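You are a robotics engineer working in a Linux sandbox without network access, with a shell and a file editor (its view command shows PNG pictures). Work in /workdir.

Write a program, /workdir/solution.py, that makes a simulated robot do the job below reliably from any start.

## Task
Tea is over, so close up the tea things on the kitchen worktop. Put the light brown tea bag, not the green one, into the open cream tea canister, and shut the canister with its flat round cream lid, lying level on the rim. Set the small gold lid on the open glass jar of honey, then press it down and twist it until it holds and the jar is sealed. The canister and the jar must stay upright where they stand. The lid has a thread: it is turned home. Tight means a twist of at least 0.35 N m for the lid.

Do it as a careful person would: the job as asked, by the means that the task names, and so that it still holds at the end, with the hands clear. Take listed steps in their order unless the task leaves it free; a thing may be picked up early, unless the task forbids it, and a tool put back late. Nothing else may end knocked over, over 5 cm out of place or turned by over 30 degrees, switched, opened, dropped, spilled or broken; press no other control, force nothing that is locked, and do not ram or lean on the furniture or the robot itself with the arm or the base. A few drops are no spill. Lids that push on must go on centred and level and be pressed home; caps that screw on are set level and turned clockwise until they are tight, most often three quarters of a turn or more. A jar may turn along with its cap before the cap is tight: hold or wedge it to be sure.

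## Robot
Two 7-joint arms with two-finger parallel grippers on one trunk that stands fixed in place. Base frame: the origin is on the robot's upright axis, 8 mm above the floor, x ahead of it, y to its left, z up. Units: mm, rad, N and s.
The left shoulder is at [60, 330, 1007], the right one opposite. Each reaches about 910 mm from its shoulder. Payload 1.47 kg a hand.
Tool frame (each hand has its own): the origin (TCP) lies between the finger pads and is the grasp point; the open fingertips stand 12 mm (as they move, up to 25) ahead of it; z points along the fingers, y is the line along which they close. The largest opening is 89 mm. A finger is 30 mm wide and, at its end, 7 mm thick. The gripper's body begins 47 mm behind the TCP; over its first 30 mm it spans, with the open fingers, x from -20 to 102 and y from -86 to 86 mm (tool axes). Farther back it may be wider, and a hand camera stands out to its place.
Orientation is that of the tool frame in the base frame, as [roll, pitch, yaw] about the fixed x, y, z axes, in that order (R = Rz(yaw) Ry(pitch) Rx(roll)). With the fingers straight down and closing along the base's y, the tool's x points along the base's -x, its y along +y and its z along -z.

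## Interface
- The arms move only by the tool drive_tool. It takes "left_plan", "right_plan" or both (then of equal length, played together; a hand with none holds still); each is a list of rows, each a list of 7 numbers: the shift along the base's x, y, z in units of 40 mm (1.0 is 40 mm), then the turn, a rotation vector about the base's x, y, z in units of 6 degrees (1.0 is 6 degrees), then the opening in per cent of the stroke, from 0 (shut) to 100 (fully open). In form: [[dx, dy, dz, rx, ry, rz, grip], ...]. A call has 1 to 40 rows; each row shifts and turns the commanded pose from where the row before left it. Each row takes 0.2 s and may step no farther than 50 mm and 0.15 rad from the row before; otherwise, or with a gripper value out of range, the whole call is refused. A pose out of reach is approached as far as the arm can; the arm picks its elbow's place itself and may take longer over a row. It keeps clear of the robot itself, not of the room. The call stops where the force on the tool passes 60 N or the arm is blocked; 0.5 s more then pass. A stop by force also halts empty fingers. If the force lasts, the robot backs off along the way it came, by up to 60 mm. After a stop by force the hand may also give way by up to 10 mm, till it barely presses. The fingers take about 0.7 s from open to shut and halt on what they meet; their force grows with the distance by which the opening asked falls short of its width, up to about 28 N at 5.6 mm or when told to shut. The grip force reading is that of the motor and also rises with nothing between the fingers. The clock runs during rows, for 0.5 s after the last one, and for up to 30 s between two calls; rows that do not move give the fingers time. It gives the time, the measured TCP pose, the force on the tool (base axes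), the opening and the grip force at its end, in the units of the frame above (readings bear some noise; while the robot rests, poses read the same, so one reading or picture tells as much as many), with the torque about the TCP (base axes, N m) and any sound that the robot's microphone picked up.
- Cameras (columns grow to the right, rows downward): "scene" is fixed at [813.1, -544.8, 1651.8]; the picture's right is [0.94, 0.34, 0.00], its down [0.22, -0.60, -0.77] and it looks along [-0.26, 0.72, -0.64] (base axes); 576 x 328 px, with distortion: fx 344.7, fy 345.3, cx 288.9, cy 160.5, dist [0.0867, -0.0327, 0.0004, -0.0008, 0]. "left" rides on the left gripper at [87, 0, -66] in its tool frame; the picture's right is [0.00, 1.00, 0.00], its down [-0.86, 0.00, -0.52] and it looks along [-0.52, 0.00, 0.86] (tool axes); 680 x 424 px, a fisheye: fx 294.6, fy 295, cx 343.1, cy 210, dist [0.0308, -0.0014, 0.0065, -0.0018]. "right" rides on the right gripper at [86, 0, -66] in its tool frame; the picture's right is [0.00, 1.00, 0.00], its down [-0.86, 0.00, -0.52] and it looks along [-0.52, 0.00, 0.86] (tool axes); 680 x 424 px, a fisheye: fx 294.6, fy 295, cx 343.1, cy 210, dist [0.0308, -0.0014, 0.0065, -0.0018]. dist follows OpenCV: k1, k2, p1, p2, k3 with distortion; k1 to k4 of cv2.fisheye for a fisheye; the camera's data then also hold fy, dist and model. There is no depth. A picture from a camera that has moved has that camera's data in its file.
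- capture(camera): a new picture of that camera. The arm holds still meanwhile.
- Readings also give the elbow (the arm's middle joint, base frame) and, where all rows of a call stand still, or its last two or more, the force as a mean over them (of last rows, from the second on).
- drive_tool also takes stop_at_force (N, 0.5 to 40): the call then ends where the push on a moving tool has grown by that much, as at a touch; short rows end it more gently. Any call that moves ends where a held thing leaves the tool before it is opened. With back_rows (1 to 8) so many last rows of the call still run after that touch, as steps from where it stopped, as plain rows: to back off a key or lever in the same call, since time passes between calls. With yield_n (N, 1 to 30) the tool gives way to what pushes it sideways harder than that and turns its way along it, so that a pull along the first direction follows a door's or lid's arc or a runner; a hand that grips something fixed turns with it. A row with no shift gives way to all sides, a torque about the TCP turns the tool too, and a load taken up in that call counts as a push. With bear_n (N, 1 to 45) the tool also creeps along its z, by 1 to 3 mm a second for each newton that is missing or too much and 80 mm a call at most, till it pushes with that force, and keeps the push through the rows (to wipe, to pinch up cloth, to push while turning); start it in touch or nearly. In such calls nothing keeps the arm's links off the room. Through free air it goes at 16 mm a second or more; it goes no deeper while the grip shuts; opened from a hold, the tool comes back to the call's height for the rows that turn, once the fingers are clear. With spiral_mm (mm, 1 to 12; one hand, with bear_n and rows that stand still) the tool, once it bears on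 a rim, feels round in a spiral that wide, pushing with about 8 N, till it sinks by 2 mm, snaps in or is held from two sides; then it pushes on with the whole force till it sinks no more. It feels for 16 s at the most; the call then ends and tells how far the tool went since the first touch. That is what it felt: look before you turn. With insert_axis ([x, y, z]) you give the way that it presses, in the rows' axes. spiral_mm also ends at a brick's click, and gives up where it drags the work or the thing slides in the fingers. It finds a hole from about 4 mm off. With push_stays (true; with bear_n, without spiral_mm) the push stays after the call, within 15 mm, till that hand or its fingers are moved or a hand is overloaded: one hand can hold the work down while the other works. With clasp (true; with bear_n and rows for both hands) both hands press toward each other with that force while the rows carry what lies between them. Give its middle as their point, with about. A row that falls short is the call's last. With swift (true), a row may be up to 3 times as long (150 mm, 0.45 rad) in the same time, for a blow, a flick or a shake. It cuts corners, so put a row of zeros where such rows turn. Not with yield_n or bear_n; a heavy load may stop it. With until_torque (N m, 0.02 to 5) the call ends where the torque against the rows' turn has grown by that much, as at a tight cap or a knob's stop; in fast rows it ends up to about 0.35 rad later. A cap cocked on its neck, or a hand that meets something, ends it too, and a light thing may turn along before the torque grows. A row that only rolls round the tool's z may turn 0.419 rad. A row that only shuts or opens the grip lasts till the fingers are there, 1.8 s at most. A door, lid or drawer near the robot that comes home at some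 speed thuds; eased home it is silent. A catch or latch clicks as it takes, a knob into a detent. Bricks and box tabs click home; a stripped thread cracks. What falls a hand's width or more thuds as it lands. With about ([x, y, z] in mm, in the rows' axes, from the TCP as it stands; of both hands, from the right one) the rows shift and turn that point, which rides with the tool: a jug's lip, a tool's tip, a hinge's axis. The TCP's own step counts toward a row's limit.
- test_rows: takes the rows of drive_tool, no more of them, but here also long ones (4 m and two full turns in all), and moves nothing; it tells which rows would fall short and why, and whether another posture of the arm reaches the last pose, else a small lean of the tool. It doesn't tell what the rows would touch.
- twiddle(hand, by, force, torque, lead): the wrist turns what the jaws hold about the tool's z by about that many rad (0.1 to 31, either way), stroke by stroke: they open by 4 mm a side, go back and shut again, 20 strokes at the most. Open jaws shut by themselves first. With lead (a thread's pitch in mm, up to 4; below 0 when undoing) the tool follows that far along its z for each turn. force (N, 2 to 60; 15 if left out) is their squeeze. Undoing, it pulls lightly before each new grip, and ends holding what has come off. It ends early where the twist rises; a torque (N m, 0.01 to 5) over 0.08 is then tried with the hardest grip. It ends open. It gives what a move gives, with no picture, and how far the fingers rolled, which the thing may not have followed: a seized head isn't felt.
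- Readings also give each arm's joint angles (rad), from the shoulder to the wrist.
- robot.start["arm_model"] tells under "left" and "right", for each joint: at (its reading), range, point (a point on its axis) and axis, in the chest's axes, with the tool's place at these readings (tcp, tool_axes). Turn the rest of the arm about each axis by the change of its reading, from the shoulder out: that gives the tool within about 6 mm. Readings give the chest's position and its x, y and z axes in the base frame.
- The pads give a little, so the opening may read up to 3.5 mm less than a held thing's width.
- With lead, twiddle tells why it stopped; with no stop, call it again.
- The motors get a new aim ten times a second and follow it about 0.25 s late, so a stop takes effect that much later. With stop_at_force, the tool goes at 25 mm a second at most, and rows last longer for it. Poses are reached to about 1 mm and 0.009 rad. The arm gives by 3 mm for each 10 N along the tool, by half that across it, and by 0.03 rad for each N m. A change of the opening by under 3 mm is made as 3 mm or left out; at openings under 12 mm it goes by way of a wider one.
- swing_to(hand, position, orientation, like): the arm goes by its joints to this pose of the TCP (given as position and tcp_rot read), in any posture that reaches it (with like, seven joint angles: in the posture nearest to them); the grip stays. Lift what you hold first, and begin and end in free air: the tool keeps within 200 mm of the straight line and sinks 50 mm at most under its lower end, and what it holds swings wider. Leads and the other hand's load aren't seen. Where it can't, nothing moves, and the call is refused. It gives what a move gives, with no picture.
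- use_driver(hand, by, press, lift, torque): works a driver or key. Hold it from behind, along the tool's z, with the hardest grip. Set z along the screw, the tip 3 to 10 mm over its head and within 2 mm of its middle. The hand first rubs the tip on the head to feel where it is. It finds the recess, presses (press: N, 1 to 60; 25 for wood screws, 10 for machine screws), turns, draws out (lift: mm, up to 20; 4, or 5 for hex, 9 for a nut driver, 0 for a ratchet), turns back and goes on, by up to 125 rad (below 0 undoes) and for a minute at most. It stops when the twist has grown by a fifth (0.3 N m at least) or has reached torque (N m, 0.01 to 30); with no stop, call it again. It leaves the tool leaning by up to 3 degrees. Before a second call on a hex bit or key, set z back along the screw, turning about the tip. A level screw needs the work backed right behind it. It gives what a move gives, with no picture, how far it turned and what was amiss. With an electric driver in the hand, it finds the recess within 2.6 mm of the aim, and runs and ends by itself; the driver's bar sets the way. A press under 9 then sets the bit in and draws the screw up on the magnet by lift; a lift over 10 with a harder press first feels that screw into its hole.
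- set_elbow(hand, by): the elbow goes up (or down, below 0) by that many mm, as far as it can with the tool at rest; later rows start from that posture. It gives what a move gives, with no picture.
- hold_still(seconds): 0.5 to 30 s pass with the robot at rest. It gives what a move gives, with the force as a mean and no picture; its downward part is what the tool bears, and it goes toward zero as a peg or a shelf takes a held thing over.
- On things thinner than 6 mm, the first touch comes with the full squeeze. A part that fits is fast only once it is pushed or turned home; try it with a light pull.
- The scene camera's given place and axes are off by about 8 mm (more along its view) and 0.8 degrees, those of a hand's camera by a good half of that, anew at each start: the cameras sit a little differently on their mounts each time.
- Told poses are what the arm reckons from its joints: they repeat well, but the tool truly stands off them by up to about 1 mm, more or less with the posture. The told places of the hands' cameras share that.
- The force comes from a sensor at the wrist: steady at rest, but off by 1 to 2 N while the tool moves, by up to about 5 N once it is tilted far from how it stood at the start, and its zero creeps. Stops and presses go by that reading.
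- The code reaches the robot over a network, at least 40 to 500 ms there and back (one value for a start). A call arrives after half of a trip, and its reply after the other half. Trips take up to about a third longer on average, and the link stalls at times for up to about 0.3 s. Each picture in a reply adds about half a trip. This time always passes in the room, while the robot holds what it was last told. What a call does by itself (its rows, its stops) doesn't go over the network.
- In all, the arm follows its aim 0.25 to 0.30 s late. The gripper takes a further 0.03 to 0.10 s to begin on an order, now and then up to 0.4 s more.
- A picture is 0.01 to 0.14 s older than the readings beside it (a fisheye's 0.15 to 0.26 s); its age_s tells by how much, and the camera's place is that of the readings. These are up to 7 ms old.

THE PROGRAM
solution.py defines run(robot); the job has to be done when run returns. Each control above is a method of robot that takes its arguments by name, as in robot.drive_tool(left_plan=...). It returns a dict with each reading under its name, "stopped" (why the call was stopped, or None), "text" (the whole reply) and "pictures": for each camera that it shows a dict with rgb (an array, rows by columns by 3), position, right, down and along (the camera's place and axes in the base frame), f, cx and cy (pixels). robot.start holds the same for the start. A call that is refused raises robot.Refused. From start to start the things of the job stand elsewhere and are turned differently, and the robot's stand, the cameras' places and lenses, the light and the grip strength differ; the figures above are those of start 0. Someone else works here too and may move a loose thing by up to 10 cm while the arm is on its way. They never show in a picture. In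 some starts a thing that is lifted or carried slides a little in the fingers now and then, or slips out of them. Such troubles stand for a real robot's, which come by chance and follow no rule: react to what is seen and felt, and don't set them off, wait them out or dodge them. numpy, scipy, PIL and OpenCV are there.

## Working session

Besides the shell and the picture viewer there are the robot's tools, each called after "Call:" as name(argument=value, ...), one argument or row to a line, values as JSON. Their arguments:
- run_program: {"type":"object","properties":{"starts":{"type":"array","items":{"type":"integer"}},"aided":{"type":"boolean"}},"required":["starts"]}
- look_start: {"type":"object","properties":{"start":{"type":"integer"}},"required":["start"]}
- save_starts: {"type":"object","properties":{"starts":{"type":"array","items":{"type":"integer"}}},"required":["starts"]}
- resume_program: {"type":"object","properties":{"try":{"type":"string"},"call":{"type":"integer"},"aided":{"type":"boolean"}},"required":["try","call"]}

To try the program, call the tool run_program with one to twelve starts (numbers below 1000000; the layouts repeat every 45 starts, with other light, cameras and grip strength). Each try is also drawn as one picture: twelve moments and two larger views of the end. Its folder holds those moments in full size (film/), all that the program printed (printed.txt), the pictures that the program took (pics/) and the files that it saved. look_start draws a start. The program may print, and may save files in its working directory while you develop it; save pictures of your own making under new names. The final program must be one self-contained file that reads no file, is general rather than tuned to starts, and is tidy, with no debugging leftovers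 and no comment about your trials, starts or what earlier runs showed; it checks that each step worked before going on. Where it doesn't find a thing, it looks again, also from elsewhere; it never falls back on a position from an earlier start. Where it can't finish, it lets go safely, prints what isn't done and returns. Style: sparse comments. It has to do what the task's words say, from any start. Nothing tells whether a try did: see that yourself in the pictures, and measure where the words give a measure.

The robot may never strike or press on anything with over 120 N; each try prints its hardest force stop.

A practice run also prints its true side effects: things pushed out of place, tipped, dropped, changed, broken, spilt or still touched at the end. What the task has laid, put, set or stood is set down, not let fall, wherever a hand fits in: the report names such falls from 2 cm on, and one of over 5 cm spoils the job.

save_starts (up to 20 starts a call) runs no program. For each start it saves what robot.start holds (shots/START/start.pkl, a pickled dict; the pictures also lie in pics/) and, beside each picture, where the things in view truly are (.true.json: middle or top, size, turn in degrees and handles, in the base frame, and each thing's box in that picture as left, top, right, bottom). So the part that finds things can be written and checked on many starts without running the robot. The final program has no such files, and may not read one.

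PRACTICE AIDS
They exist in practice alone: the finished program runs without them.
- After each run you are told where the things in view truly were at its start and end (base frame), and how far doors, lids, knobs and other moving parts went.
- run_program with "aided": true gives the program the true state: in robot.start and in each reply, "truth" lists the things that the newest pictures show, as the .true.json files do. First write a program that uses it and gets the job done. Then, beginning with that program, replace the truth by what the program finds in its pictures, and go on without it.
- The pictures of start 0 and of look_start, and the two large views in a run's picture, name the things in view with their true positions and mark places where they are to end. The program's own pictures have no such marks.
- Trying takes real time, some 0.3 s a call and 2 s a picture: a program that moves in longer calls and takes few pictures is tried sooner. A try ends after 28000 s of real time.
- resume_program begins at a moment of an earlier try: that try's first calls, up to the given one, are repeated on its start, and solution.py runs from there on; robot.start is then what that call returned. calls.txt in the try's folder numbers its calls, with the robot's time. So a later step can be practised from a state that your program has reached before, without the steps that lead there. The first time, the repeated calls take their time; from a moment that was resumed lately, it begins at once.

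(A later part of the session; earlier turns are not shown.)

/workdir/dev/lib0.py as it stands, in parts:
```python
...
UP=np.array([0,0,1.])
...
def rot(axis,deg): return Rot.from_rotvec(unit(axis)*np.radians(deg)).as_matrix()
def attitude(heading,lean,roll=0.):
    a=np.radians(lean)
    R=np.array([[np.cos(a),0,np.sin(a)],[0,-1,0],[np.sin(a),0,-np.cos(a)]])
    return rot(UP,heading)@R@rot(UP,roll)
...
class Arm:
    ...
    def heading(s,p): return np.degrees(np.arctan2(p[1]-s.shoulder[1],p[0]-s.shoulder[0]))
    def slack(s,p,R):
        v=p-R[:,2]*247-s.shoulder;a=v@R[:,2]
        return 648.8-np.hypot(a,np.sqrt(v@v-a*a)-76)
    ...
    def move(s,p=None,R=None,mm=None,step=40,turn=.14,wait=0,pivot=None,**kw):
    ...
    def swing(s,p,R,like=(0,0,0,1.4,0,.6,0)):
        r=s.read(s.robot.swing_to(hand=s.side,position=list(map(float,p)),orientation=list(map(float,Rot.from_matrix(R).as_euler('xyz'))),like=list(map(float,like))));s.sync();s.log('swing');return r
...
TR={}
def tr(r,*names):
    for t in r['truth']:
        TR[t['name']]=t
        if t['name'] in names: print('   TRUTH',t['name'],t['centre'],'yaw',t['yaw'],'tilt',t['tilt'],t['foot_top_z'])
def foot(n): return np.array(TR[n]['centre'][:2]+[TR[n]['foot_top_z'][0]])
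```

```bash
cd /workdir; cp solution.py dev/exp_jar2.py; cat dev/lib0.py > solution.py; cat >> solution.py <<'EOF'
def run(robot):
    Arm.log=lambda *a:None
    L=Arm(robot,'left');R=Arm(robot,'right');tr(robot.start);out=[]
    home={a:(a.p,a.R,a.q) for a in (L,R)}
    def see(a,tag):
        r=robot.capture(camera=a.side);tr(r);c=dict(r['pictures'][a.side]);c.pop('rgb')
        out.append(dict(tag=tag,side=a.side,p=a.p,R=a.R,opening=a.opening,grip=a.grip,cam=c,truth=dict(TR)))
    for a,hs in [(L,(5,-15)),(R,(15,-5))]:
        a.swing(a.shoulder+rot(UP,hs[0])@[500,0,190],attitude(hs[0],45));a.move(wait=1);see(a,'A')
        a.move(a.shoulder+rot(UP,hs[1])@[500,0,190],attitude(hs[1],45),40,wait=2);see(a,'B')
    if foot(J)[1]<-400:
        R.move(R.shoulder+rot(UP,-35)@[500,0,190],attitude(-35,45),89,wait=2);see(R,'C')
    z=foot(C)[2]
    for n in (B,N,C,J,G):
        if n not in TR:continue
        a=R if n in (J,G) or foot(C)[1]<-200 else L
        c=foot(n);h=a.heading(c);p=c+UP*185-rot(UP,h)[:,0]*45
        lean=next(x for x in range(35,80,5) if a.slack(p,attitude(h,x))>5 or x==75)
        a.move(p,attitude(h,lean),89,wait=2);see(a,n)
        if n==C:a.move(a.shoulder+[500,0,190],attitude(0,45))
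    for a in (L,R):
        a.move(a.shoulder+[400,0,250],attitude(0,30));a.move(a.shoulder+[280,0,250],attitude(0,-15))
    pickle.dump(out,open('meta.pkl','wb'))
EOF
```

```text
(no output)
```

Call:
run_program(
  starts=[0,1,2,3,4,5,6,7,8,21,26,28],
  aided=true,
)

```text
start 0: the program ran to its end; ended at 35 s after 25 calls; force stops 0; side effects: none; picture: runs/019_start0/film.png
truly, at the start (base frame, mm): breakfast tea bag middle [681.0, 265.0, 910.0], turned 7.0 degrees; tea canister middle [808.0, 300.0, 974.0], turned 7.0 degrees; tea canister lid middle [693.0, 418.0, 920.0], turned 7.0 degrees; clover honey jar middle [734.0, -45.0, 963.0], turned -123.0 degrees
truly, at the end (base frame, mm): breakfast tea bag middle [681.0, 265.0, 910.0], turned 7.0 degrees; tea canister middle [808.0, 300.0, 974.0], turned 7.0 degrees; tea canister lid middle [693.0, 418.0, 920.0], turned 7.0 degrees; clover honey jar middle [734.0, -45.0, 963.0], turned -123.0 degrees
truly, parts that move: cutlery unit right drawer slides from 0 (shut) to 417 (open) mm: 0 at the start, 0 to 0 on the way, 0 at the end; kettle lid turns from 0 (shut) to 82 (open) degrees: -0 at the start, -0 to -0 on the way, -0 at the end

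start 1: the program ran to its end; ended at 41 s after 27 calls; force stops 0; side effects: none; picture: runs/019_start1/film.png
truly, at the start (base frame, mm): breakfast tea bag middle [616.0, -384.0, 914.0], turned -50.0 degrees; tea canister middle [715.0, -470.0, 978.0], turned -50.0 degrees; tea canister lid middle [750.0, -310.0, 924.0], turned -50.0 degrees; clover honey jar middle [504.0, -610.0, 967.0], turned 161.0 degrees; lid middle [327.0, -692.0, 918.0], turned -50.0 degrees; large glass board middle [348.0, -687.0, 908.0], turned -50.0 degrees
truly, at the end (base frame, mm): breakfast tea bag middle [616.0, -384.0, 914.0], turned -50.0 degrees; tea canister middle [715.0, -470.0, 978.0], turned -50.0 degrees; tea canister lid middle [750.0, -310.0, 924.0], turned -50.0 degrees; clover honey jar middle [504.0, -610.0, 967.0], turned 161.0 degrees
truly, parts that move: front right ring knob turns from 0 (shut) to 165 (open) degrees: 0 at the start, 0 to 0 on the way, 0 at the end; top oven dial turns from 0 (shut) to 200 (open) degrees: 0 at the start, 0 to 0 on the way, 0 at the end; main oven dial turns from 0 (shut) to 200 (open) degrees: 0 at the start, 0 to 0 on the way, 0 at the end; cutlery unit right drawer slides from 0 (shut) to 417 (open) mm: 0 at the start, 0 to 0 on the way, 0 at the end; kettle lid turns from 0 (shut) to 82 (open) degrees: -0 at the start, -0 to -0 on the way, -0 at the end

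start 2: the program ran to its end; ended at 39 s after 25 calls; force stops 0; side effects: none; picture: runs/019_start2/film.png
truly, at the start (base frame, mm): breakfast tea bag middle [670.0, 242.0, 921.0], turned 3.0 degrees; tea canister middle [799.0, 268.0, 985.0], turned 3.0 degrees; tea canister lid middle [692.0, 393.0, 931.0], turned 3.0 degrees; clover honey jar middle [697.0, 23.0, 974.0], turned -70.0 degrees
truly, at the end (base frame, mm): breakfast tea bag middle [670.0, 242.0, 921.0], turned 3.0 degrees; tea canister middle [799.0, 268.0, 985.0], turned 3.0 degrees; tea canister lid middle [692.0, 393.0, 931.0], turned 3.0 degrees; clover honey jar middle [697.0, 23.0, 974.0], turned -70.0 degrees
truly, parts that move: kettle lid turns from 0 (shut) to 82 (open) degrees: -0 at the start, -0 to -0 on the way, -0 at the end; cutlery unit right drawer slides from 0 (shut) to 417 (open) mm: 0 at the start, 0 to 0 on the way, 0 at the end

start 3: the program ran to its end; ended at 35 s after 25 calls; force stops 0; side effects: none; picture: runs/019_start3/film.png
truly, at the start (base frame, mm): breakfast tea bag middle [701.0, 197.0, 917.0], turned -1.0 degrees; tea canister middle [831.0, 215.0, 981.0], turned -1.0 degrees; tea canister lid middle [733.0, 347.0, 927.0], turned -1.0 degrees; clover honey jar middle [649.0, -53.0, 970.0], turned 82.0 degrees
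truly, at the end (base frame, mm): breakfast tea bag middle [701.0, 197.0, 917.0], turned -1.0 degrees; tea canister middle [831.0, 215.0, 981.0], turned -1.0 degrees; tea canister lid middle [733.0, 347.0, 927.0], turned -1.0 degrees; clover honey jar middle [649.0, -53.0, 970.0], turned 82.0 degrees
truly, parts that move: cutlery unit right drawer slides from 0 (shut) to 417 (open) mm: 0 at the start, 0 to 0 on the way, 0 at the end; kettle lid turns from 0 (shut) to 82 (open) degrees: -0 at the start, -0 to -0 on the way, -0 at the end

start 4: the program ran to its end; ended at 37 s after 25 calls; force stops 0; side effects: none; picture: runs/019_start4/film.png
truly, at the start (base frame, mm): breakfast tea bag middle [638.0, 115.0, 909.0], turned -2.0 degrees; tea canister middle [768.0, 131.0, 973.0], turned -2.0 degrees; tea canister lid middle [673.0, 264.0, 919.0], turned -2.0 degrees; clover honey jar middle [735.0, -198.0, 962.0], turned -52.0 degrees
truly, at the end (base frame, mm): breakfast tea bag middle [638.0, 115.0, 909.0], turned -2.0 degrees; tea canister middle [768.0, 131.0, 973.0], turned -2.0 degrees; tea canister lid middle [673.0, 264.0, 919.0], turned -2.0 degrees; clover honey jar middle [735.0, -198.0, 962.0], turned -52.0 degrees
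truly, parts that move: kettle lid turns from 0 (shut) to 82 (open) degrees: -0 at the start, -0 to -0 on the way, -0 at the end

start 5: the program ran to its end; ended at 36 s after 25 calls; force stops 0; side effects: none; picture: runs/019_start5/film.png
truly, at the start (base frame, mm): breakfast tea bag middle [735.0, 125.0, 916.0], turned -5.0 degrees; tea canister middle [866.0, 132.0, 980.0], turned -5.0 degrees; tea canister lid middle [779.0, 271.0, 926.0], turned -5.0 degrees; clover honey jar middle [761.0, -197.0, 969.0], turned -45.0 degrees
truly, at the end (base frame, mm): breakfast tea bag middle [735.0, 125.0, 916.0], turned -5.0 degrees; tea canister middle [866.0, 132.0, 980.0], turned -5.0 degrees; tea canister lid middle [779.0, 271.0, 926.0], turned -5.0 degrees; clover honey jar middle [761.0, -197.0, 969.0], turned -45.0 degrees
truly, parts that move: cutlery unit right drawer slides from 0 (shut) to 417 (open) mm: 0 at the start, 0 to 0 on the way, 0 at the end; kettle lid turns from 0 (shut) to 82 (open) degrees: -0 at the start, -0 to -0 on the way, -0 at the end

start 6: the program ran to its end; ended at 33 s after 25 calls; force stops 0; side effects: none; picture: runs/019_start6/film.png
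truly, at the start (base frame, mm): breakfast tea bag middle [644.0, 131.0, 928.0], turned 4.0 degrees; tea canister middle [772.0, 160.0, 992.0], turned 4.0 degrees; tea canister lid middle [663.0, 283.0, 937.0], turned 4.0 degrees; clover honey jar middle [660.0, -177.0, 981.0], turned -32.0 degrees
truly, at the end (base frame, mm): breakfast tea bag middle [644.0, 131.0, 928.0], turned 4.0 degrees; tea canister middle [772.0, 160.0, 992.0], turned 4.0 degrees; tea canister lid middle [663.0, 283.0, 937.0], turned 4.0 degrees; clover honey jar middle [660.0, -177.0, 981.0], turned -32.0 degrees
truly, parts that move: kettle lid turns from 0 (shut) to 82 (open) degrees: -0 at the start, -0 to -0 on the way, -0 at the end; cutlery unit right drawer slides from 0 (shut) to 417 (open) mm: 0 at the start, 0 to 0 on the way, 0 at the end

start 7: the program ran to its end; ended at 35 s after 25 calls; force stops 0; side effects: none; picture: runs/019_start7/film.png
truly, at the start (base frame, mm): breakfast tea bag middle [676.0, 275.0, 925.0], turned 4.0 degrees; tea canister middle [804.0, 304.0, 989.0], turned 4.0 degrees; tea canister lid middle [695.0, 427.0, 934.0], turned 4.0 degrees; clover honey jar middle [677.0, 48.0, 978.0], turned -59.0 degrees
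truly, at the end (base frame, mm): breakfast tea bag middle [676.0, 275.0, 925.0], turned 4.0 degrees; tea canister middle [804.0, 304.0, 989.0], turned 4.0 degrees; tea canister lid middle [695.0, 427.0, 934.0], turned 4.0 degrees; clover honey jar middle [677.0, 48.0, 978.0], turned -59.0 degrees
truly, parts that move: cutlery unit right drawer slides from 0 (shut) to 417 (open) mm: 0 at the start, 0 to 0 on the way, 0 at the end; kettle lid turns from 0 (shut) to 82 (open) degrees: -0 at the start, -0 to -0 on the way, -0 at the end

start 8: the program ran to its end; ended at 44 s after 25 calls; force stops 0; side effects: none; picture: runs/019_start8/film.png
truly, at the start (base frame, mm): breakfast tea bag middle [685.0, 237.0, 910.0], turned 5.0 degrees; tea canister middle [813.0, 268.0, 974.0], turned 5.0 degrees; tea canister lid middle [702.0, 389.0, 920.0], turned 5.0 degrees; clover honey jar middle [772.0, -65.0, 963.0], turned -85.0 degrees
truly, at the end (base frame, mm): breakfast tea bag middle [685.0, 237.0, 910.0], turned 5.0 degrees; tea canister middle [813.0, 268.0, 974.0], turned 5.0 degrees; tea canister lid middle [702.0, 389.0, 920.0], turned 5.0 degrees; clover honey jar middle [772.0, -65.0, 963.0], turned -85.0 degrees
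truly, parts that move: kettle lid turns from 0 (shut) to 82 (open) degrees: -0 at the start, -0 to -0 on the way, -0 at the end; cutlery unit right drawer slides from 0 (shut) to 417 (open) mm: 0 at the start, 0 to 0 on the way, 0 at the end

start 21: the program ran to its end; ended at 33 s after 25 calls; force stops 0; side effects: none; picture: runs/019_start21/film.png
truly, at the start (base frame, mm): breakfast tea bag middle [569.0, 130.0, 922.0], turned 124.0 degrees; tea canister middle [741.0, 160.0, 986.0], turned 6.0 degrees; tea canister lid middle [627.0, 278.0, 932.0], turned 6.0 degrees; clover honey jar middle [795.0, -92.0, 975.0], turned -79.0 degrees
truly, at the end (base frame, mm): breakfast tea bag middle [569.0, 130.0, 922.0], turned 124.0 degrees; tea canister middle [741.0, 160.0, 986.0], turned 6.0 degrees; tea canister lid middle [627.0, 278.0, 932.0], turned 6.0 degrees; clover honey jar middle [795.0, -92.0, 975.0], turned -79.0 degrees
truly, parts that move: kettle lid turns from 0 (shut) to 82 (open) degrees: -0 at the start, -0 to -0 on the way, -0 at the end; cutlery unit right drawer slides from 0 (shut) to 417 (open) mm: 0 at the start, 0 to 0 on the way, 0 at the end

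start 26: the program ran to its end; ended at 32 s after 25 calls; force stops 0; side effects: none; picture: runs/019_start26/film.png
truly, at the start (base frame, mm): breakfast tea bag middle [568.0, 139.0, 924.0], turned -122.0 degrees; tea canister middle [743.0, 89.0, 988.0], turned -6.0 degrees; tea canister lid middle [658.0, 229.0, 933.0], turned -6.0 degrees; clover honey jar middle [557.0, -242.0, 977.0], turned -43.0 degrees
truly, at the end (base frame, mm): breakfast tea bag middle [568.0, 139.0, 924.0], turned -122.0 degrees; tea canister middle [743.0, 89.0, 988.0], turned -6.0 degrees; tea canister lid middle [658.0, 229.0, 933.0], turned -6.0 degrees; clover honey jar middle [557.0, -242.0, 977.0], turned -43.0 degrees; lid middle [616.0, -340.0, 928.0], turned -6.0 degrees; large glass board middle [628.0, -321.0, 918.0], turned -6.0 degrees
truly, parts that move: kettle lid turns from 0 (shut) to 82 (open) degrees: -0 at the start, -0 to -0 on the way, -0 at the end; cutlery unit right drawer slides from 0 (shut) to 417 (open) mm: 0 at the start, 0 to 0 on the way, 0 at the end

start 28: the program ran to its end; ended at 33 s after 25 calls; force stops 0; side effects: none; picture: runs/019_start28/film.png
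truly, at the start (base frame, mm): breakfast tea bag middle [578.0, 126.0, 916.0], turned 171.0 degrees; tea canister middle [766.0, 121.0, 980.0], turned 0.0 degrees; tea canister lid middle [665.0, 251.0, 926.0], turned 0.0 degrees; clover honey jar middle [598.0, -280.0, 969.0], turned -90.0 degrees
truly, at the end (base frame, mm): breakfast tea bag middle [578.0, 126.0, 916.0], turned 171.0 degrees; tea canister middle [766.0, 121.0, 980.0], turned 0.0 degrees; tea canister lid middle [665.0, 251.0, 926.0], turned 0.0 degrees; clover honey jar middle [598.0, -280.0, 969.0], turned -90.0 degrees
truly, parts that move: kettle lid turns from 0 (shut) to 82 (open) degrees: -0 at the start, -0 to -0 on the way, -0 at the end; cutlery unit right drawer slides from 0 (shut) to 417 (open) mm: 0 at the start, 0 to 0 on the way, 0 at the end
```

Call:
run_program(
  starts=[34,37,31,23,33,19,17,12,16,40,44,27],
  aided=true,
)

```text
start 34: the program ran to its end; ended at 33 s after 25 calls; force stops 0; side effects: none; picture: runs/020_start34/film.png
truly, at the start (base frame, mm): breakfast tea bag middle [621.0, 138.0, 927.0], turned -35.0 degrees; tea canister middle [802.0, 174.0, 991.0], turned 6.0 degrees; tea canister lid middle [689.0, 292.0, 937.0], turned 6.0 degrees; clover honey jar middle [795.0, -145.0, 980.0], turned -30.0 degrees
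truly, at the end (base frame, mm): breakfast tea bag middle [621.0, 138.0, 927.0], turned -35.0 degrees; tea canister middle [802.0, 174.0, 991.0], turned 6.0 degrees; tea canister lid middle [689.0, 292.0, 937.0], turned 6.0 degrees; clover honey jar middle [795.0, -145.0, 980.0], turned -30.0 degrees
truly, parts that move: kettle lid turns from 0 (shut) to 82 (open) degrees: -0 at the start, -0 to -0 on the way, -0 at the end; cutlery unit right drawer slides from 0 (shut) to 417 (open) mm: 0 at the start, 0 to 0 on the way, 0 at the end

start 37: the program ran to its end; ended at 38 s after 27 calls; force stops 0; side effects: none; picture: runs/020_start37/film.png
truly, at the start (base frame, mm): breakfast tea bag middle [578.0, -369.0, 919.0], turned -47.0 degrees; tea canister middle [681.0, -450.0, 983.0], turned -47.0 degrees; tea canister lid middle [708.0, -288.0, 928.0], turned -47.0 degrees; clover honey jar middle [496.0, -667.0, 972.0], turned -79.0 degrees
truly, at the end (base frame, mm): breakfast tea bag middle [578.0, -369.0, 919.0], turned -47.0 degrees; tea canister middle [681.0, -450.0, 983.0], turned -47.0 degrees; tea canister lid middle [708.0, -288.0, 928.0], turned -47.0 degrees; clover honey jar middle [496.0, -667.0, 972.0], turned -79.0 degrees
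truly, parts that move: top oven dial turns from 0 (shut) to 200 (open) degrees: 0 at the start, 0 to 0 on the way, 0 at the end; main oven dial turns from 0 (shut) to 200 (open) degrees: 0 at the start, 0 to 0 on the way, 0 at the end; front right ring knob turns from 0 (shut) to 165 (open) degrees: 0 at the start, 0 to 0 on the way, 0 at the end; kettle lid turns from 0 (shut) to 82 (open) degrees: -0 at the start, -0 to -0 on the way, -0 at the end; cutlery unit right drawer slides from 0 (shut) to 417 (open) mm: 0 at the start, 0 to 0 on the way, 0 at the end

start 31: the program ran to its end; ended at 33 s after 25 calls; force stops 0; side effects: none; picture: runs/020_start31/film.png
truly, at the start (base frame, mm): breakfast tea bag middle [722.0, 198.0, 917.0], turned 6.0 degrees; tea canister middle [849.0, 231.0, 981.0], turned 6.0 degrees; tea canister lid middle [737.0, 351.0, 927.0], turned 6.0 degrees; clover honey jar middle [897.0, -97.0, 970.0], turned -105.0 degrees
truly, at the end (base frame, mm): breakfast tea bag middle [722.0, 198.0, 917.0], turned 6.0 degrees; tea canister middle [849.0, 231.0, 981.0], turned 6.0 degrees; tea canister lid middle [737.0, 351.0, 927.0], turned 6.0 degrees; clover honey jar middle [897.0, -97.0, 970.0], turned -105.0 degrees
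truly, parts that move: kettle lid turns from 0 (shut) to 82 (open) degrees: -0 at the start, -0 to -0 on the way, -0 at the end; cutlery unit right drawer slides from 0 (shut) to 417 (open) mm: 0 at the start, 0 to 0 on the way, 0 at the end

start 23: the program ran to its end; ended at 44 s after 25 calls; force stops 0; side effects: none; picture: runs/020_start23/film.png
truly, at the start (base frame, mm): breakfast tea bag middle [678.0, 266.0, 909.0], turned 6.0 degrees; tea canister middle [805.0, 300.0, 973.0], turned 6.0 degrees; tea canister lid middle [692.0, 418.0, 918.0], turned 6.0 degrees; clover honey jar middle [834.0, -41.0, 962.0], turned -38.0 degrees
truly, at the end (base frame, mm): breakfast tea bag middle [678.0, 266.0, 909.0], turned 6.0 degrees; tea canister middle [805.0, 300.0, 973.0], turned 6.0 degrees; tea canister lid middle [692.0, 418.0, 918.0], turned 6.0 degrees; clover honey jar middle [834.0, -41.0, 962.0], turned -38.0 degrees
truly, parts that move: kettle lid turns from 0 (shut) to 82 (open) degrees: -0 at the start, -0 to -0 on the way, -0 at the end; cutlery unit right drawer slides from 0 (shut) to 417 (open) mm: 0 at the start, 0 to 0 on the way, 0 at the end

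start 33: the program ran to its end; ended at 40 s after 25 calls; force stops 0; side effects: none; picture: runs/020_start33/film.png
truly, at the start (base frame, mm): breakfast tea bag middle [657.0, 200.0, 910.0], turned 5.0 degrees; tea canister middle [785.0, 231.0, 974.0], turned 5.0 degrees; tea canister lid middle [674.0, 352.0, 920.0], turned 5.0 degrees; clover honey jar middle [857.0, -121.0, 963.0], turned -94.0 degrees
truly, at the end (base frame, mm): breakfast tea bag middle [657.0, 200.0, 910.0], turned 5.0 degrees; tea canister middle [785.0, 231.0, 974.0], turned 5.0 degrees; tea canister lid middle [674.0, 352.0, 920.0], turned 5.0 degrees; clover honey jar middle [857.0, -121.0, 963.0], turned -94.0 degrees
truly, parts that move: kettle lid turns from 0 (shut) to 82 (open) degrees: -0 at the start, -0 to -0 on the way, -0 at the end

start 19: the program ran to its end; ended at 34 s after 25 calls; force stops 0; side effects: none; picture: runs/020_start19/film.png
truly, at the start (base frame, mm): breakfast tea bag middle [603.0, 173.0, 914.0], turned 4.0 degrees; tea canister middle [731.0, 202.0, 978.0], turned 4.0 degrees; tea canister lid middle [623.0, 325.0, 923.0], turned 4.0 degrees; clover honey jar middle [586.0, -181.0, 967.0], turned -117.0 degrees
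truly, at the end (base frame, mm): breakfast tea bag middle [603.0, 173.0, 914.0], turned 4.0 degrees; tea canister middle [731.0, 202.0, 978.0], turned 4.0 degrees; tea canister lid middle [623.0, 325.0, 923.0], turned 4.0 degrees; clover honey jar middle [586.0, -181.0, 967.0], turned -117.0 degrees
truly, parts that move: kettle lid turns from 0 (shut) to 82 (open) degrees: -0 at the start, -0 to -0 on the way, -0 at the end; cutlery unit right drawer slides from 0 (shut) to 417 (open) mm: 0 at the start, 0 to 0 on the way, 0 at the end

start 17: the program ran to its end; ended at 34 s after 25 calls; force stops 0; side effects: none; picture: runs/020_start17/film.png
truly, at the start (base frame, mm): breakfast tea bag middle [673.0, 247.0, 927.0], turned 3.0 degrees; tea canister middle [802.0, 274.0, 991.0], turned 3.0 degrees; tea canister lid middle [696.0, 399.0, 936.0], turned 3.0 degrees; clover honey jar middle [651.0, -131.0, 980.0], turned -62.0 degrees
truly, at the end (base frame, mm): breakfast tea bag middle [673.0, 247.0, 927.0], turned 3.0 degrees; tea canister middle [802.0, 274.0, 991.0], turned 3.0 degrees; tea canister lid middle [696.0, 399.0, 936.0], turned 3.0 degrees; clover honey jar middle [651.0, -131.0, 980.0], turned -62.0 degrees
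truly, parts that move: kettle lid turns from 0 (shut) to 82 (open) degrees: -0 at the start, -0 to -0 on the way, -0 at the end; cutlery unit right drawer slides from 0 (shut) to 417 (open) mm: 0 at the start, 0 to 0 on the way, 0 at the end

start 12: the program ran to its end; ended at 39 s after 25 calls; force stops 0; side effects: none; picture: runs/020_start12/film.png
truly, at the start (base frame, mm): breakfast tea bag middle [720.0, 161.0, 919.0], turned 0.0 degrees; tea canister middle [850.0, 181.0, 983.0], turned 0.0 degrees; tea canister lid middle [750.0, 311.0, 928.0], turned 0.0 degrees; clover honey jar middle [748.0, -90.0, 972.0], turned -78.0 degrees
truly, at the end (base frame, mm): breakfast tea bag middle [720.0, 161.0, 919.0], turned 0.0 degrees; tea canister middle [850.0, 181.0, 983.0], turned 0.0 degrees; tea canister lid middle [750.0, 311.0, 928.0], turned 0.0 degrees; clover honey jar middle [748.0, -90.0, 972.0], turned -78.0 degrees
truly, parts that move: cutlery unit right drawer slides from 0 (shut) to 417 (open) mm: 0 at the start, 0 to 0 on the way, 0 at the end; kettle lid turns from 0 (shut) to 82 (open) degrees: -0 at the start, -0 to -0 on the way, -0 at the end

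start 16: the program ran to its end; ended at 35 s after 25 calls; force stops 0; side effects: none; picture: runs/020_start16/film.png
truly, at the start (base frame, mm): breakfast tea bag middle [599.0, 8.0, 919.0], turned -4.0 degrees; tea canister middle [730.0, 18.0, 983.0], turned -4.0 degrees; tea canister lid middle [640.0, 155.0, 929.0], turned -4.0 degrees; clover honey jar middle [612.0, -221.0, 972.0], turned -108.0 degrees
truly, at the end (base frame, mm): breakfast tea bag middle [599.0, 8.0, 919.0], turned -4.0 degrees; tea canister middle [730.0, 18.0, 983.0], turned -4.0 degrees; tea canister lid middle [640.0, 155.0, 929.0], turned -4.0 degrees; clover honey jar middle [612.0, -221.0, 972.0], turned -108.0 degrees; lid middle [616.0, -415.0, 923.0], turned -4.0 degrees
truly, parts that move: kettle lid turns from 0 (shut) to 82 (open) degrees: -0 at the start, -0 to -0 on the way, -0 at the end

start 40: the program ran to its end; ended at 35 s after 25 calls; force stops 0; side effects: none; picture: runs/020_start40/film.png
truly, at the start (base frame, mm): breakfast tea bag middle [683.0, 239.0, 923.0], turned 4.0 degrees; tea canister middle [811.0, 269.0, 987.0], turned 4.0 degrees; tea canister lid middle [702.0, 391.0, 932.0], turned 4.0 degrees; clover honey jar middle [808.0, -39.0, 976.0], turned -117.0 degrees
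truly, at the end (base frame, mm): breakfast tea bag middle [683.0, 239.0, 923.0], turned 4.0 degrees; tea canister middle [811.0, 269.0, 987.0], turned 4.0 degrees; tea canister lid middle [702.0, 391.0, 932.0], turned 4.0 degrees; clover honey jar middle [808.0, -39.0, 976.0], turned -117.0 degrees
truly, parts that move: kettle lid turns from 0 (shut) to 82 (open) degrees: -0 at the start, -0 to -0 on the way, -0 at the end; cutlery unit right drawer slides from 0 (shut) to 417 (open) mm: 0 at the start, 0 to 0 on the way, 0 at the end

start 44: the program ran to its end; ended at 37 s after 25 calls; force stops 0; side effects: none; picture: runs/020_start44/film.png
truly, at the start (base frame, mm): breakfast tea bag middle [732.0, 242.0, 918.0], turned -1.0 degrees; tea canister middle [863.0, 260.0, 982.0], turned -1.0 degrees; tea canister lid middle [765.0, 391.0, 927.0], turned -1.0 degrees; clover honey jar middle [767.0, -24.0, 971.0], turned -66.0 degrees
truly, at the end (base frame, mm): breakfast tea bag middle [732.0, 242.0, 918.0], turned -1.0 degrees; tea canister middle [863.0, 260.0, 982.0], turned -1.0 degrees; tea canister lid middle [765.0, 391.0, 927.0], turned -1.0 degrees; clover honey jar middle [767.0, -24.0, 971.0], turned -66.0 degrees
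truly, parts that move: cutlery unit right drawer slides from 0 (shut) to 417 (open) mm: 0 at the start, 0 to 0 on the way, 0 at the end; kettle lid turns from 0 (shut) to 82 (open) degrees: -0 at the start, -0 to -0 on the way, -0 at the end

start 27: the program ran to its end; ended at 38 s after 25 calls; force stops 0; side effects: none; picture: runs/020_start27/film.png
truly, at the start (base frame, mm): breakfast tea bag middle [691.0, -9.0, 926.0], turned -5.0 degrees; tea canister middle [823.0, -1.0, 990.0], turned -5.0 degrees; tea canister lid middle [735.0, 138.0, 935.0], turned -5.0 degrees; clover honey jar middle [664.0, -289.0, 979.0], turned -1.0 degrees
truly, at the end (base frame, mm): breakfast tea bag middle [691.0, -9.0, 926.0], turned -5.0 degrees; tea canister middle [823.0, -1.0, 990.0], turned -5.0 degrees; tea canister lid middle [735.0, 138.0, 935.0], turned -5.0 degrees; clover honey jar middle [664.0, -289.0, 979.0], turned -1.0 degrees
truly, parts that move: kettle lid turns from 0 (shut) to 82 (open) degrees: -0 at the start, -0 to -0 on the way, -0 at the end
```

```bash
cd /workdir; ls; ls dev; cat dev/lib0.py; cat dev/cam.py; ls runs | tail -40
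```

```text
dev
pics
runs
shots
solution.py
start0
cam.py
exp_jar2.py
lib0.py
lst.py
mont.py
reach.py
show.sh
t.py
import numpy as np, cv2, pickle
from scipy.spatial.transform import Rotation as Rot
np.set_printoptions(precision=2,suppress=True,linewidth=200)
UP=np.array([0,0,1.])
def unit(v): v=np.asarray(v,float); return v/np.linalg.norm(v)
def rot(axis,deg): return Rot.from_rotvec(unit(axis)*np.radians(deg)).as_matrix()
def attitude(heading,lean,roll=0.):
    a=np.radians(lean)
    R=np.array([[np.cos(a),0,np.sin(a)],[0,-1,0],[np.sin(a),0,-np.cos(a)]])
    return rot(UP,heading)@R@rot(UP,roll)
def tip(mm): return 11.6+np.sqrt(55**2-(mm/2-9)**2)-42.04
class Arm:
    quiet=False
    def __init__(s,robot,side):
        s.robot=robot;s.side=side
        s.shoulder=np.array([60,330 if side=='left' else -330,1007.])
        s.read(robot.start);s.grip=s.opening/.89;s.sync()
    def sync(s): s.cp=s.p.copy();s.cR=s.R.copy()
    def read(s,r):
        k=s.side+'_';s.r=r
        s.p=np.array(r[k+'position']);s.R=Rot.from_euler('xyz',r[k+'tcp_rot']).as_matrix()
        s.F=np.array(r.get(k+'mean force',r[k+'ft_force']));s.T=np.array(r[k+'ft_torque']);s.opening=r[k+'opening'];s.q=np.array(r[k+'joint angles'])
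        return r
    def heading(s,p): return np.degrees(np.arctan2(p[1]-s.shoulder[1],p[0]-s.shoulder[0]))
    def slack(s,p,R):
        v=p-R[:,2]*247-s.shoulder;a=v@R[:,2]
        return 648.8-np.hypot(a,np.sqrt(v@v-a*a)-76)
    def log(s,tag=''):
        extra=[l for l in s.r['text'].split('\n') if not l.startswith(('left','right','chest','t:','stops so'))]
        print(tag,s.side[0],'t %.1f'%s.r['t'],s.p,'err',s.p-s.cp,'F',s.F,'T',s.T,'op',s.opening,s.r[s.side+'_gripper_force'],' | '.join(extra))
    def move(s,p=None,R=None,mm=None,step=40,turn=.14,wait=0,pivot=None,**kw):
        if mm is not None: s.grip=min(100,mm/.89)
        p=s.cp if p is None else np.asarray(p,float);R=s.cR if R is None else R
        c=np.zeros(3) if pivot is None else np.asarray(pivot,float)
        p0,R0=s.cp,s.cR
        d=p+R@c-p0-R0@c;w=Rot.from_matrix(R@R0.T).as_rotvec()
        n=int(min(40-wait,max(1,np.ceil(np.linalg.norm(p-p0)/step),np.ceil(np.linalg.norm(w)/turn))))
        at=lambda f:(p0+R0@c+d*f-Rot.from_rotvec(w*f).as_matrix()@R0@c,Rot.from_rotvec(w*f).as_matrix()@R0)
        rows=[[*map(float,(at((i+1)/n)[0]-at(i/n)[0])/40),*map(float,np.degrees(w)/n/6),float(min(100,s.grip))] for i in range(n)]
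        r=s.read(s.robot.drive_tool(**{s.side+'_plan':rows+[[0]*6+[min(100,s.grip)]]*wait},**kw))
        s.cp,s.cR=p,R
        if r['stopped']:
            if "row's line" in r['stopped']:
                f=(s.p-p0)@d/(d@d) if d@d>1 else Rot.from_matrix(s.R@R0.T).as_rotvec()@w/(w@w)
                s.cp,s.cR=at(f)
            else:
                s.sync()
                if 'left the tool' in r['stopped']:
                    print('LEFT TOOL');return s.move(p,R,None,step,turn,wait,pivot,**kw)
        s.quiet or s.log();return r
    def swing(s,p,R,like=(0,0,0,1.4,0,.6,0)):
        r=s.read(s.robot.swing_to(hand=s.side,position=list(map(float,p)),orientation=list(map(float,Rot.from_matrix(R).as_euler('xyz'))),like=list(map(float,like))));s.sync();s.log('swing');return r
N='tea canister lid';B='breakfast tea bag';C='tea canister';J='clover honey jar';G='lid'
TR={}
def tr(r,*names):
    for t in r['truth']:
        TR[t['name']]=t
        if t['name'] in names: print('   TRUTH',t['name'],t['centre'],'yaw',t['yaw'],'tilt',t['tilt'],t['foot_top_z'])
def foot(n): return np.array(TR[n]['centre'][:2]+[TR[n]['foot_top_z'][0]])
import json,numpy as np,cv2
def load(path):
    d=json.load(open(path.replace('.png','.json')))
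    d['rgb']=cv2.imread(path)[:,:,::-1].copy()
    for k in ['position','right','down','along','dist']: d[k]=np.array(d[k],float)
    return d
def project(c,P):
    q=(np.asarray(P,float)-c['position'])@np.array([c['right'],c['down'],c['along']]).T
    x,y,z=q[...,0],q[...,1],q[...,2];k=c['dist']
    if c['model']=='fisheye':
        r=np.hypot(x,y)+1e-9;t=np.arctan2(r,z);t2=t*t
        s=t*(1+t2*(k[0]+t2*(k[1]+t2*(k[2]+t2*k[3]))))/r
        u,v=x*s,y*s
    else:
        x=x/z;y=y/z;r2=x*x+y*y;s=1+r2*(k[0]+r2*(k[1]+r2*k[4]))
        u=x*s+2*k[2]*x*y+k[3]*(r2+2*x*x);v=y*s+k[2]*(r2+2*y*y)+2*k[3]*x*y
    return np.stack([c['cx']+c['f']*u,c['cy']+c['fy']*v],-1)
def circ(c,r,z,n=90):
    a=np.linspace(0,2*np.pi,n,endpoint=False)
    return np.stack([c[0]+r*np.cos(a),c[1]+r*np.sin(a),z+0*a],-1)
def crop(c,P,half,S,curves=(),col=(0,255,0)):
    u,v=project(c,P);u0,v0=int(u-half),int(v-half)
    M=np.array([[S,0,-u0*S],[0,S,-v0*S]],float)
    im=cv2.warpAffine(c['rgb'][:,:,::-1],M,(int(2*half*S),int(2*half*S)),flags=cv2.INTER_CUBIC)
    for cu in curves:
        for x,y in project(c,cu): cv2.circle(im,(int(round((x-u0)*S)),int(round((y-v0)*S))),1,col,-1)
    return im
013_start4
013_start7
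014_start2
014_start4
014_start7
015_start2
015_start5
015_start6
016_start2
016_start5
016_start6
016_start8
017_start0
018_start0
018_start4
018_start7
019_start0
019_start1
019_start2
019_start21
019_start26
019_start28
019_start3
019_start4
019_start5
019_start6
019_start7
019_start8
020_start12
020_start16
020_start17
020_start19
020_start23
020_start27
020_start31
020_start33
020_start34
020_start37
020_start40
020_start44
```

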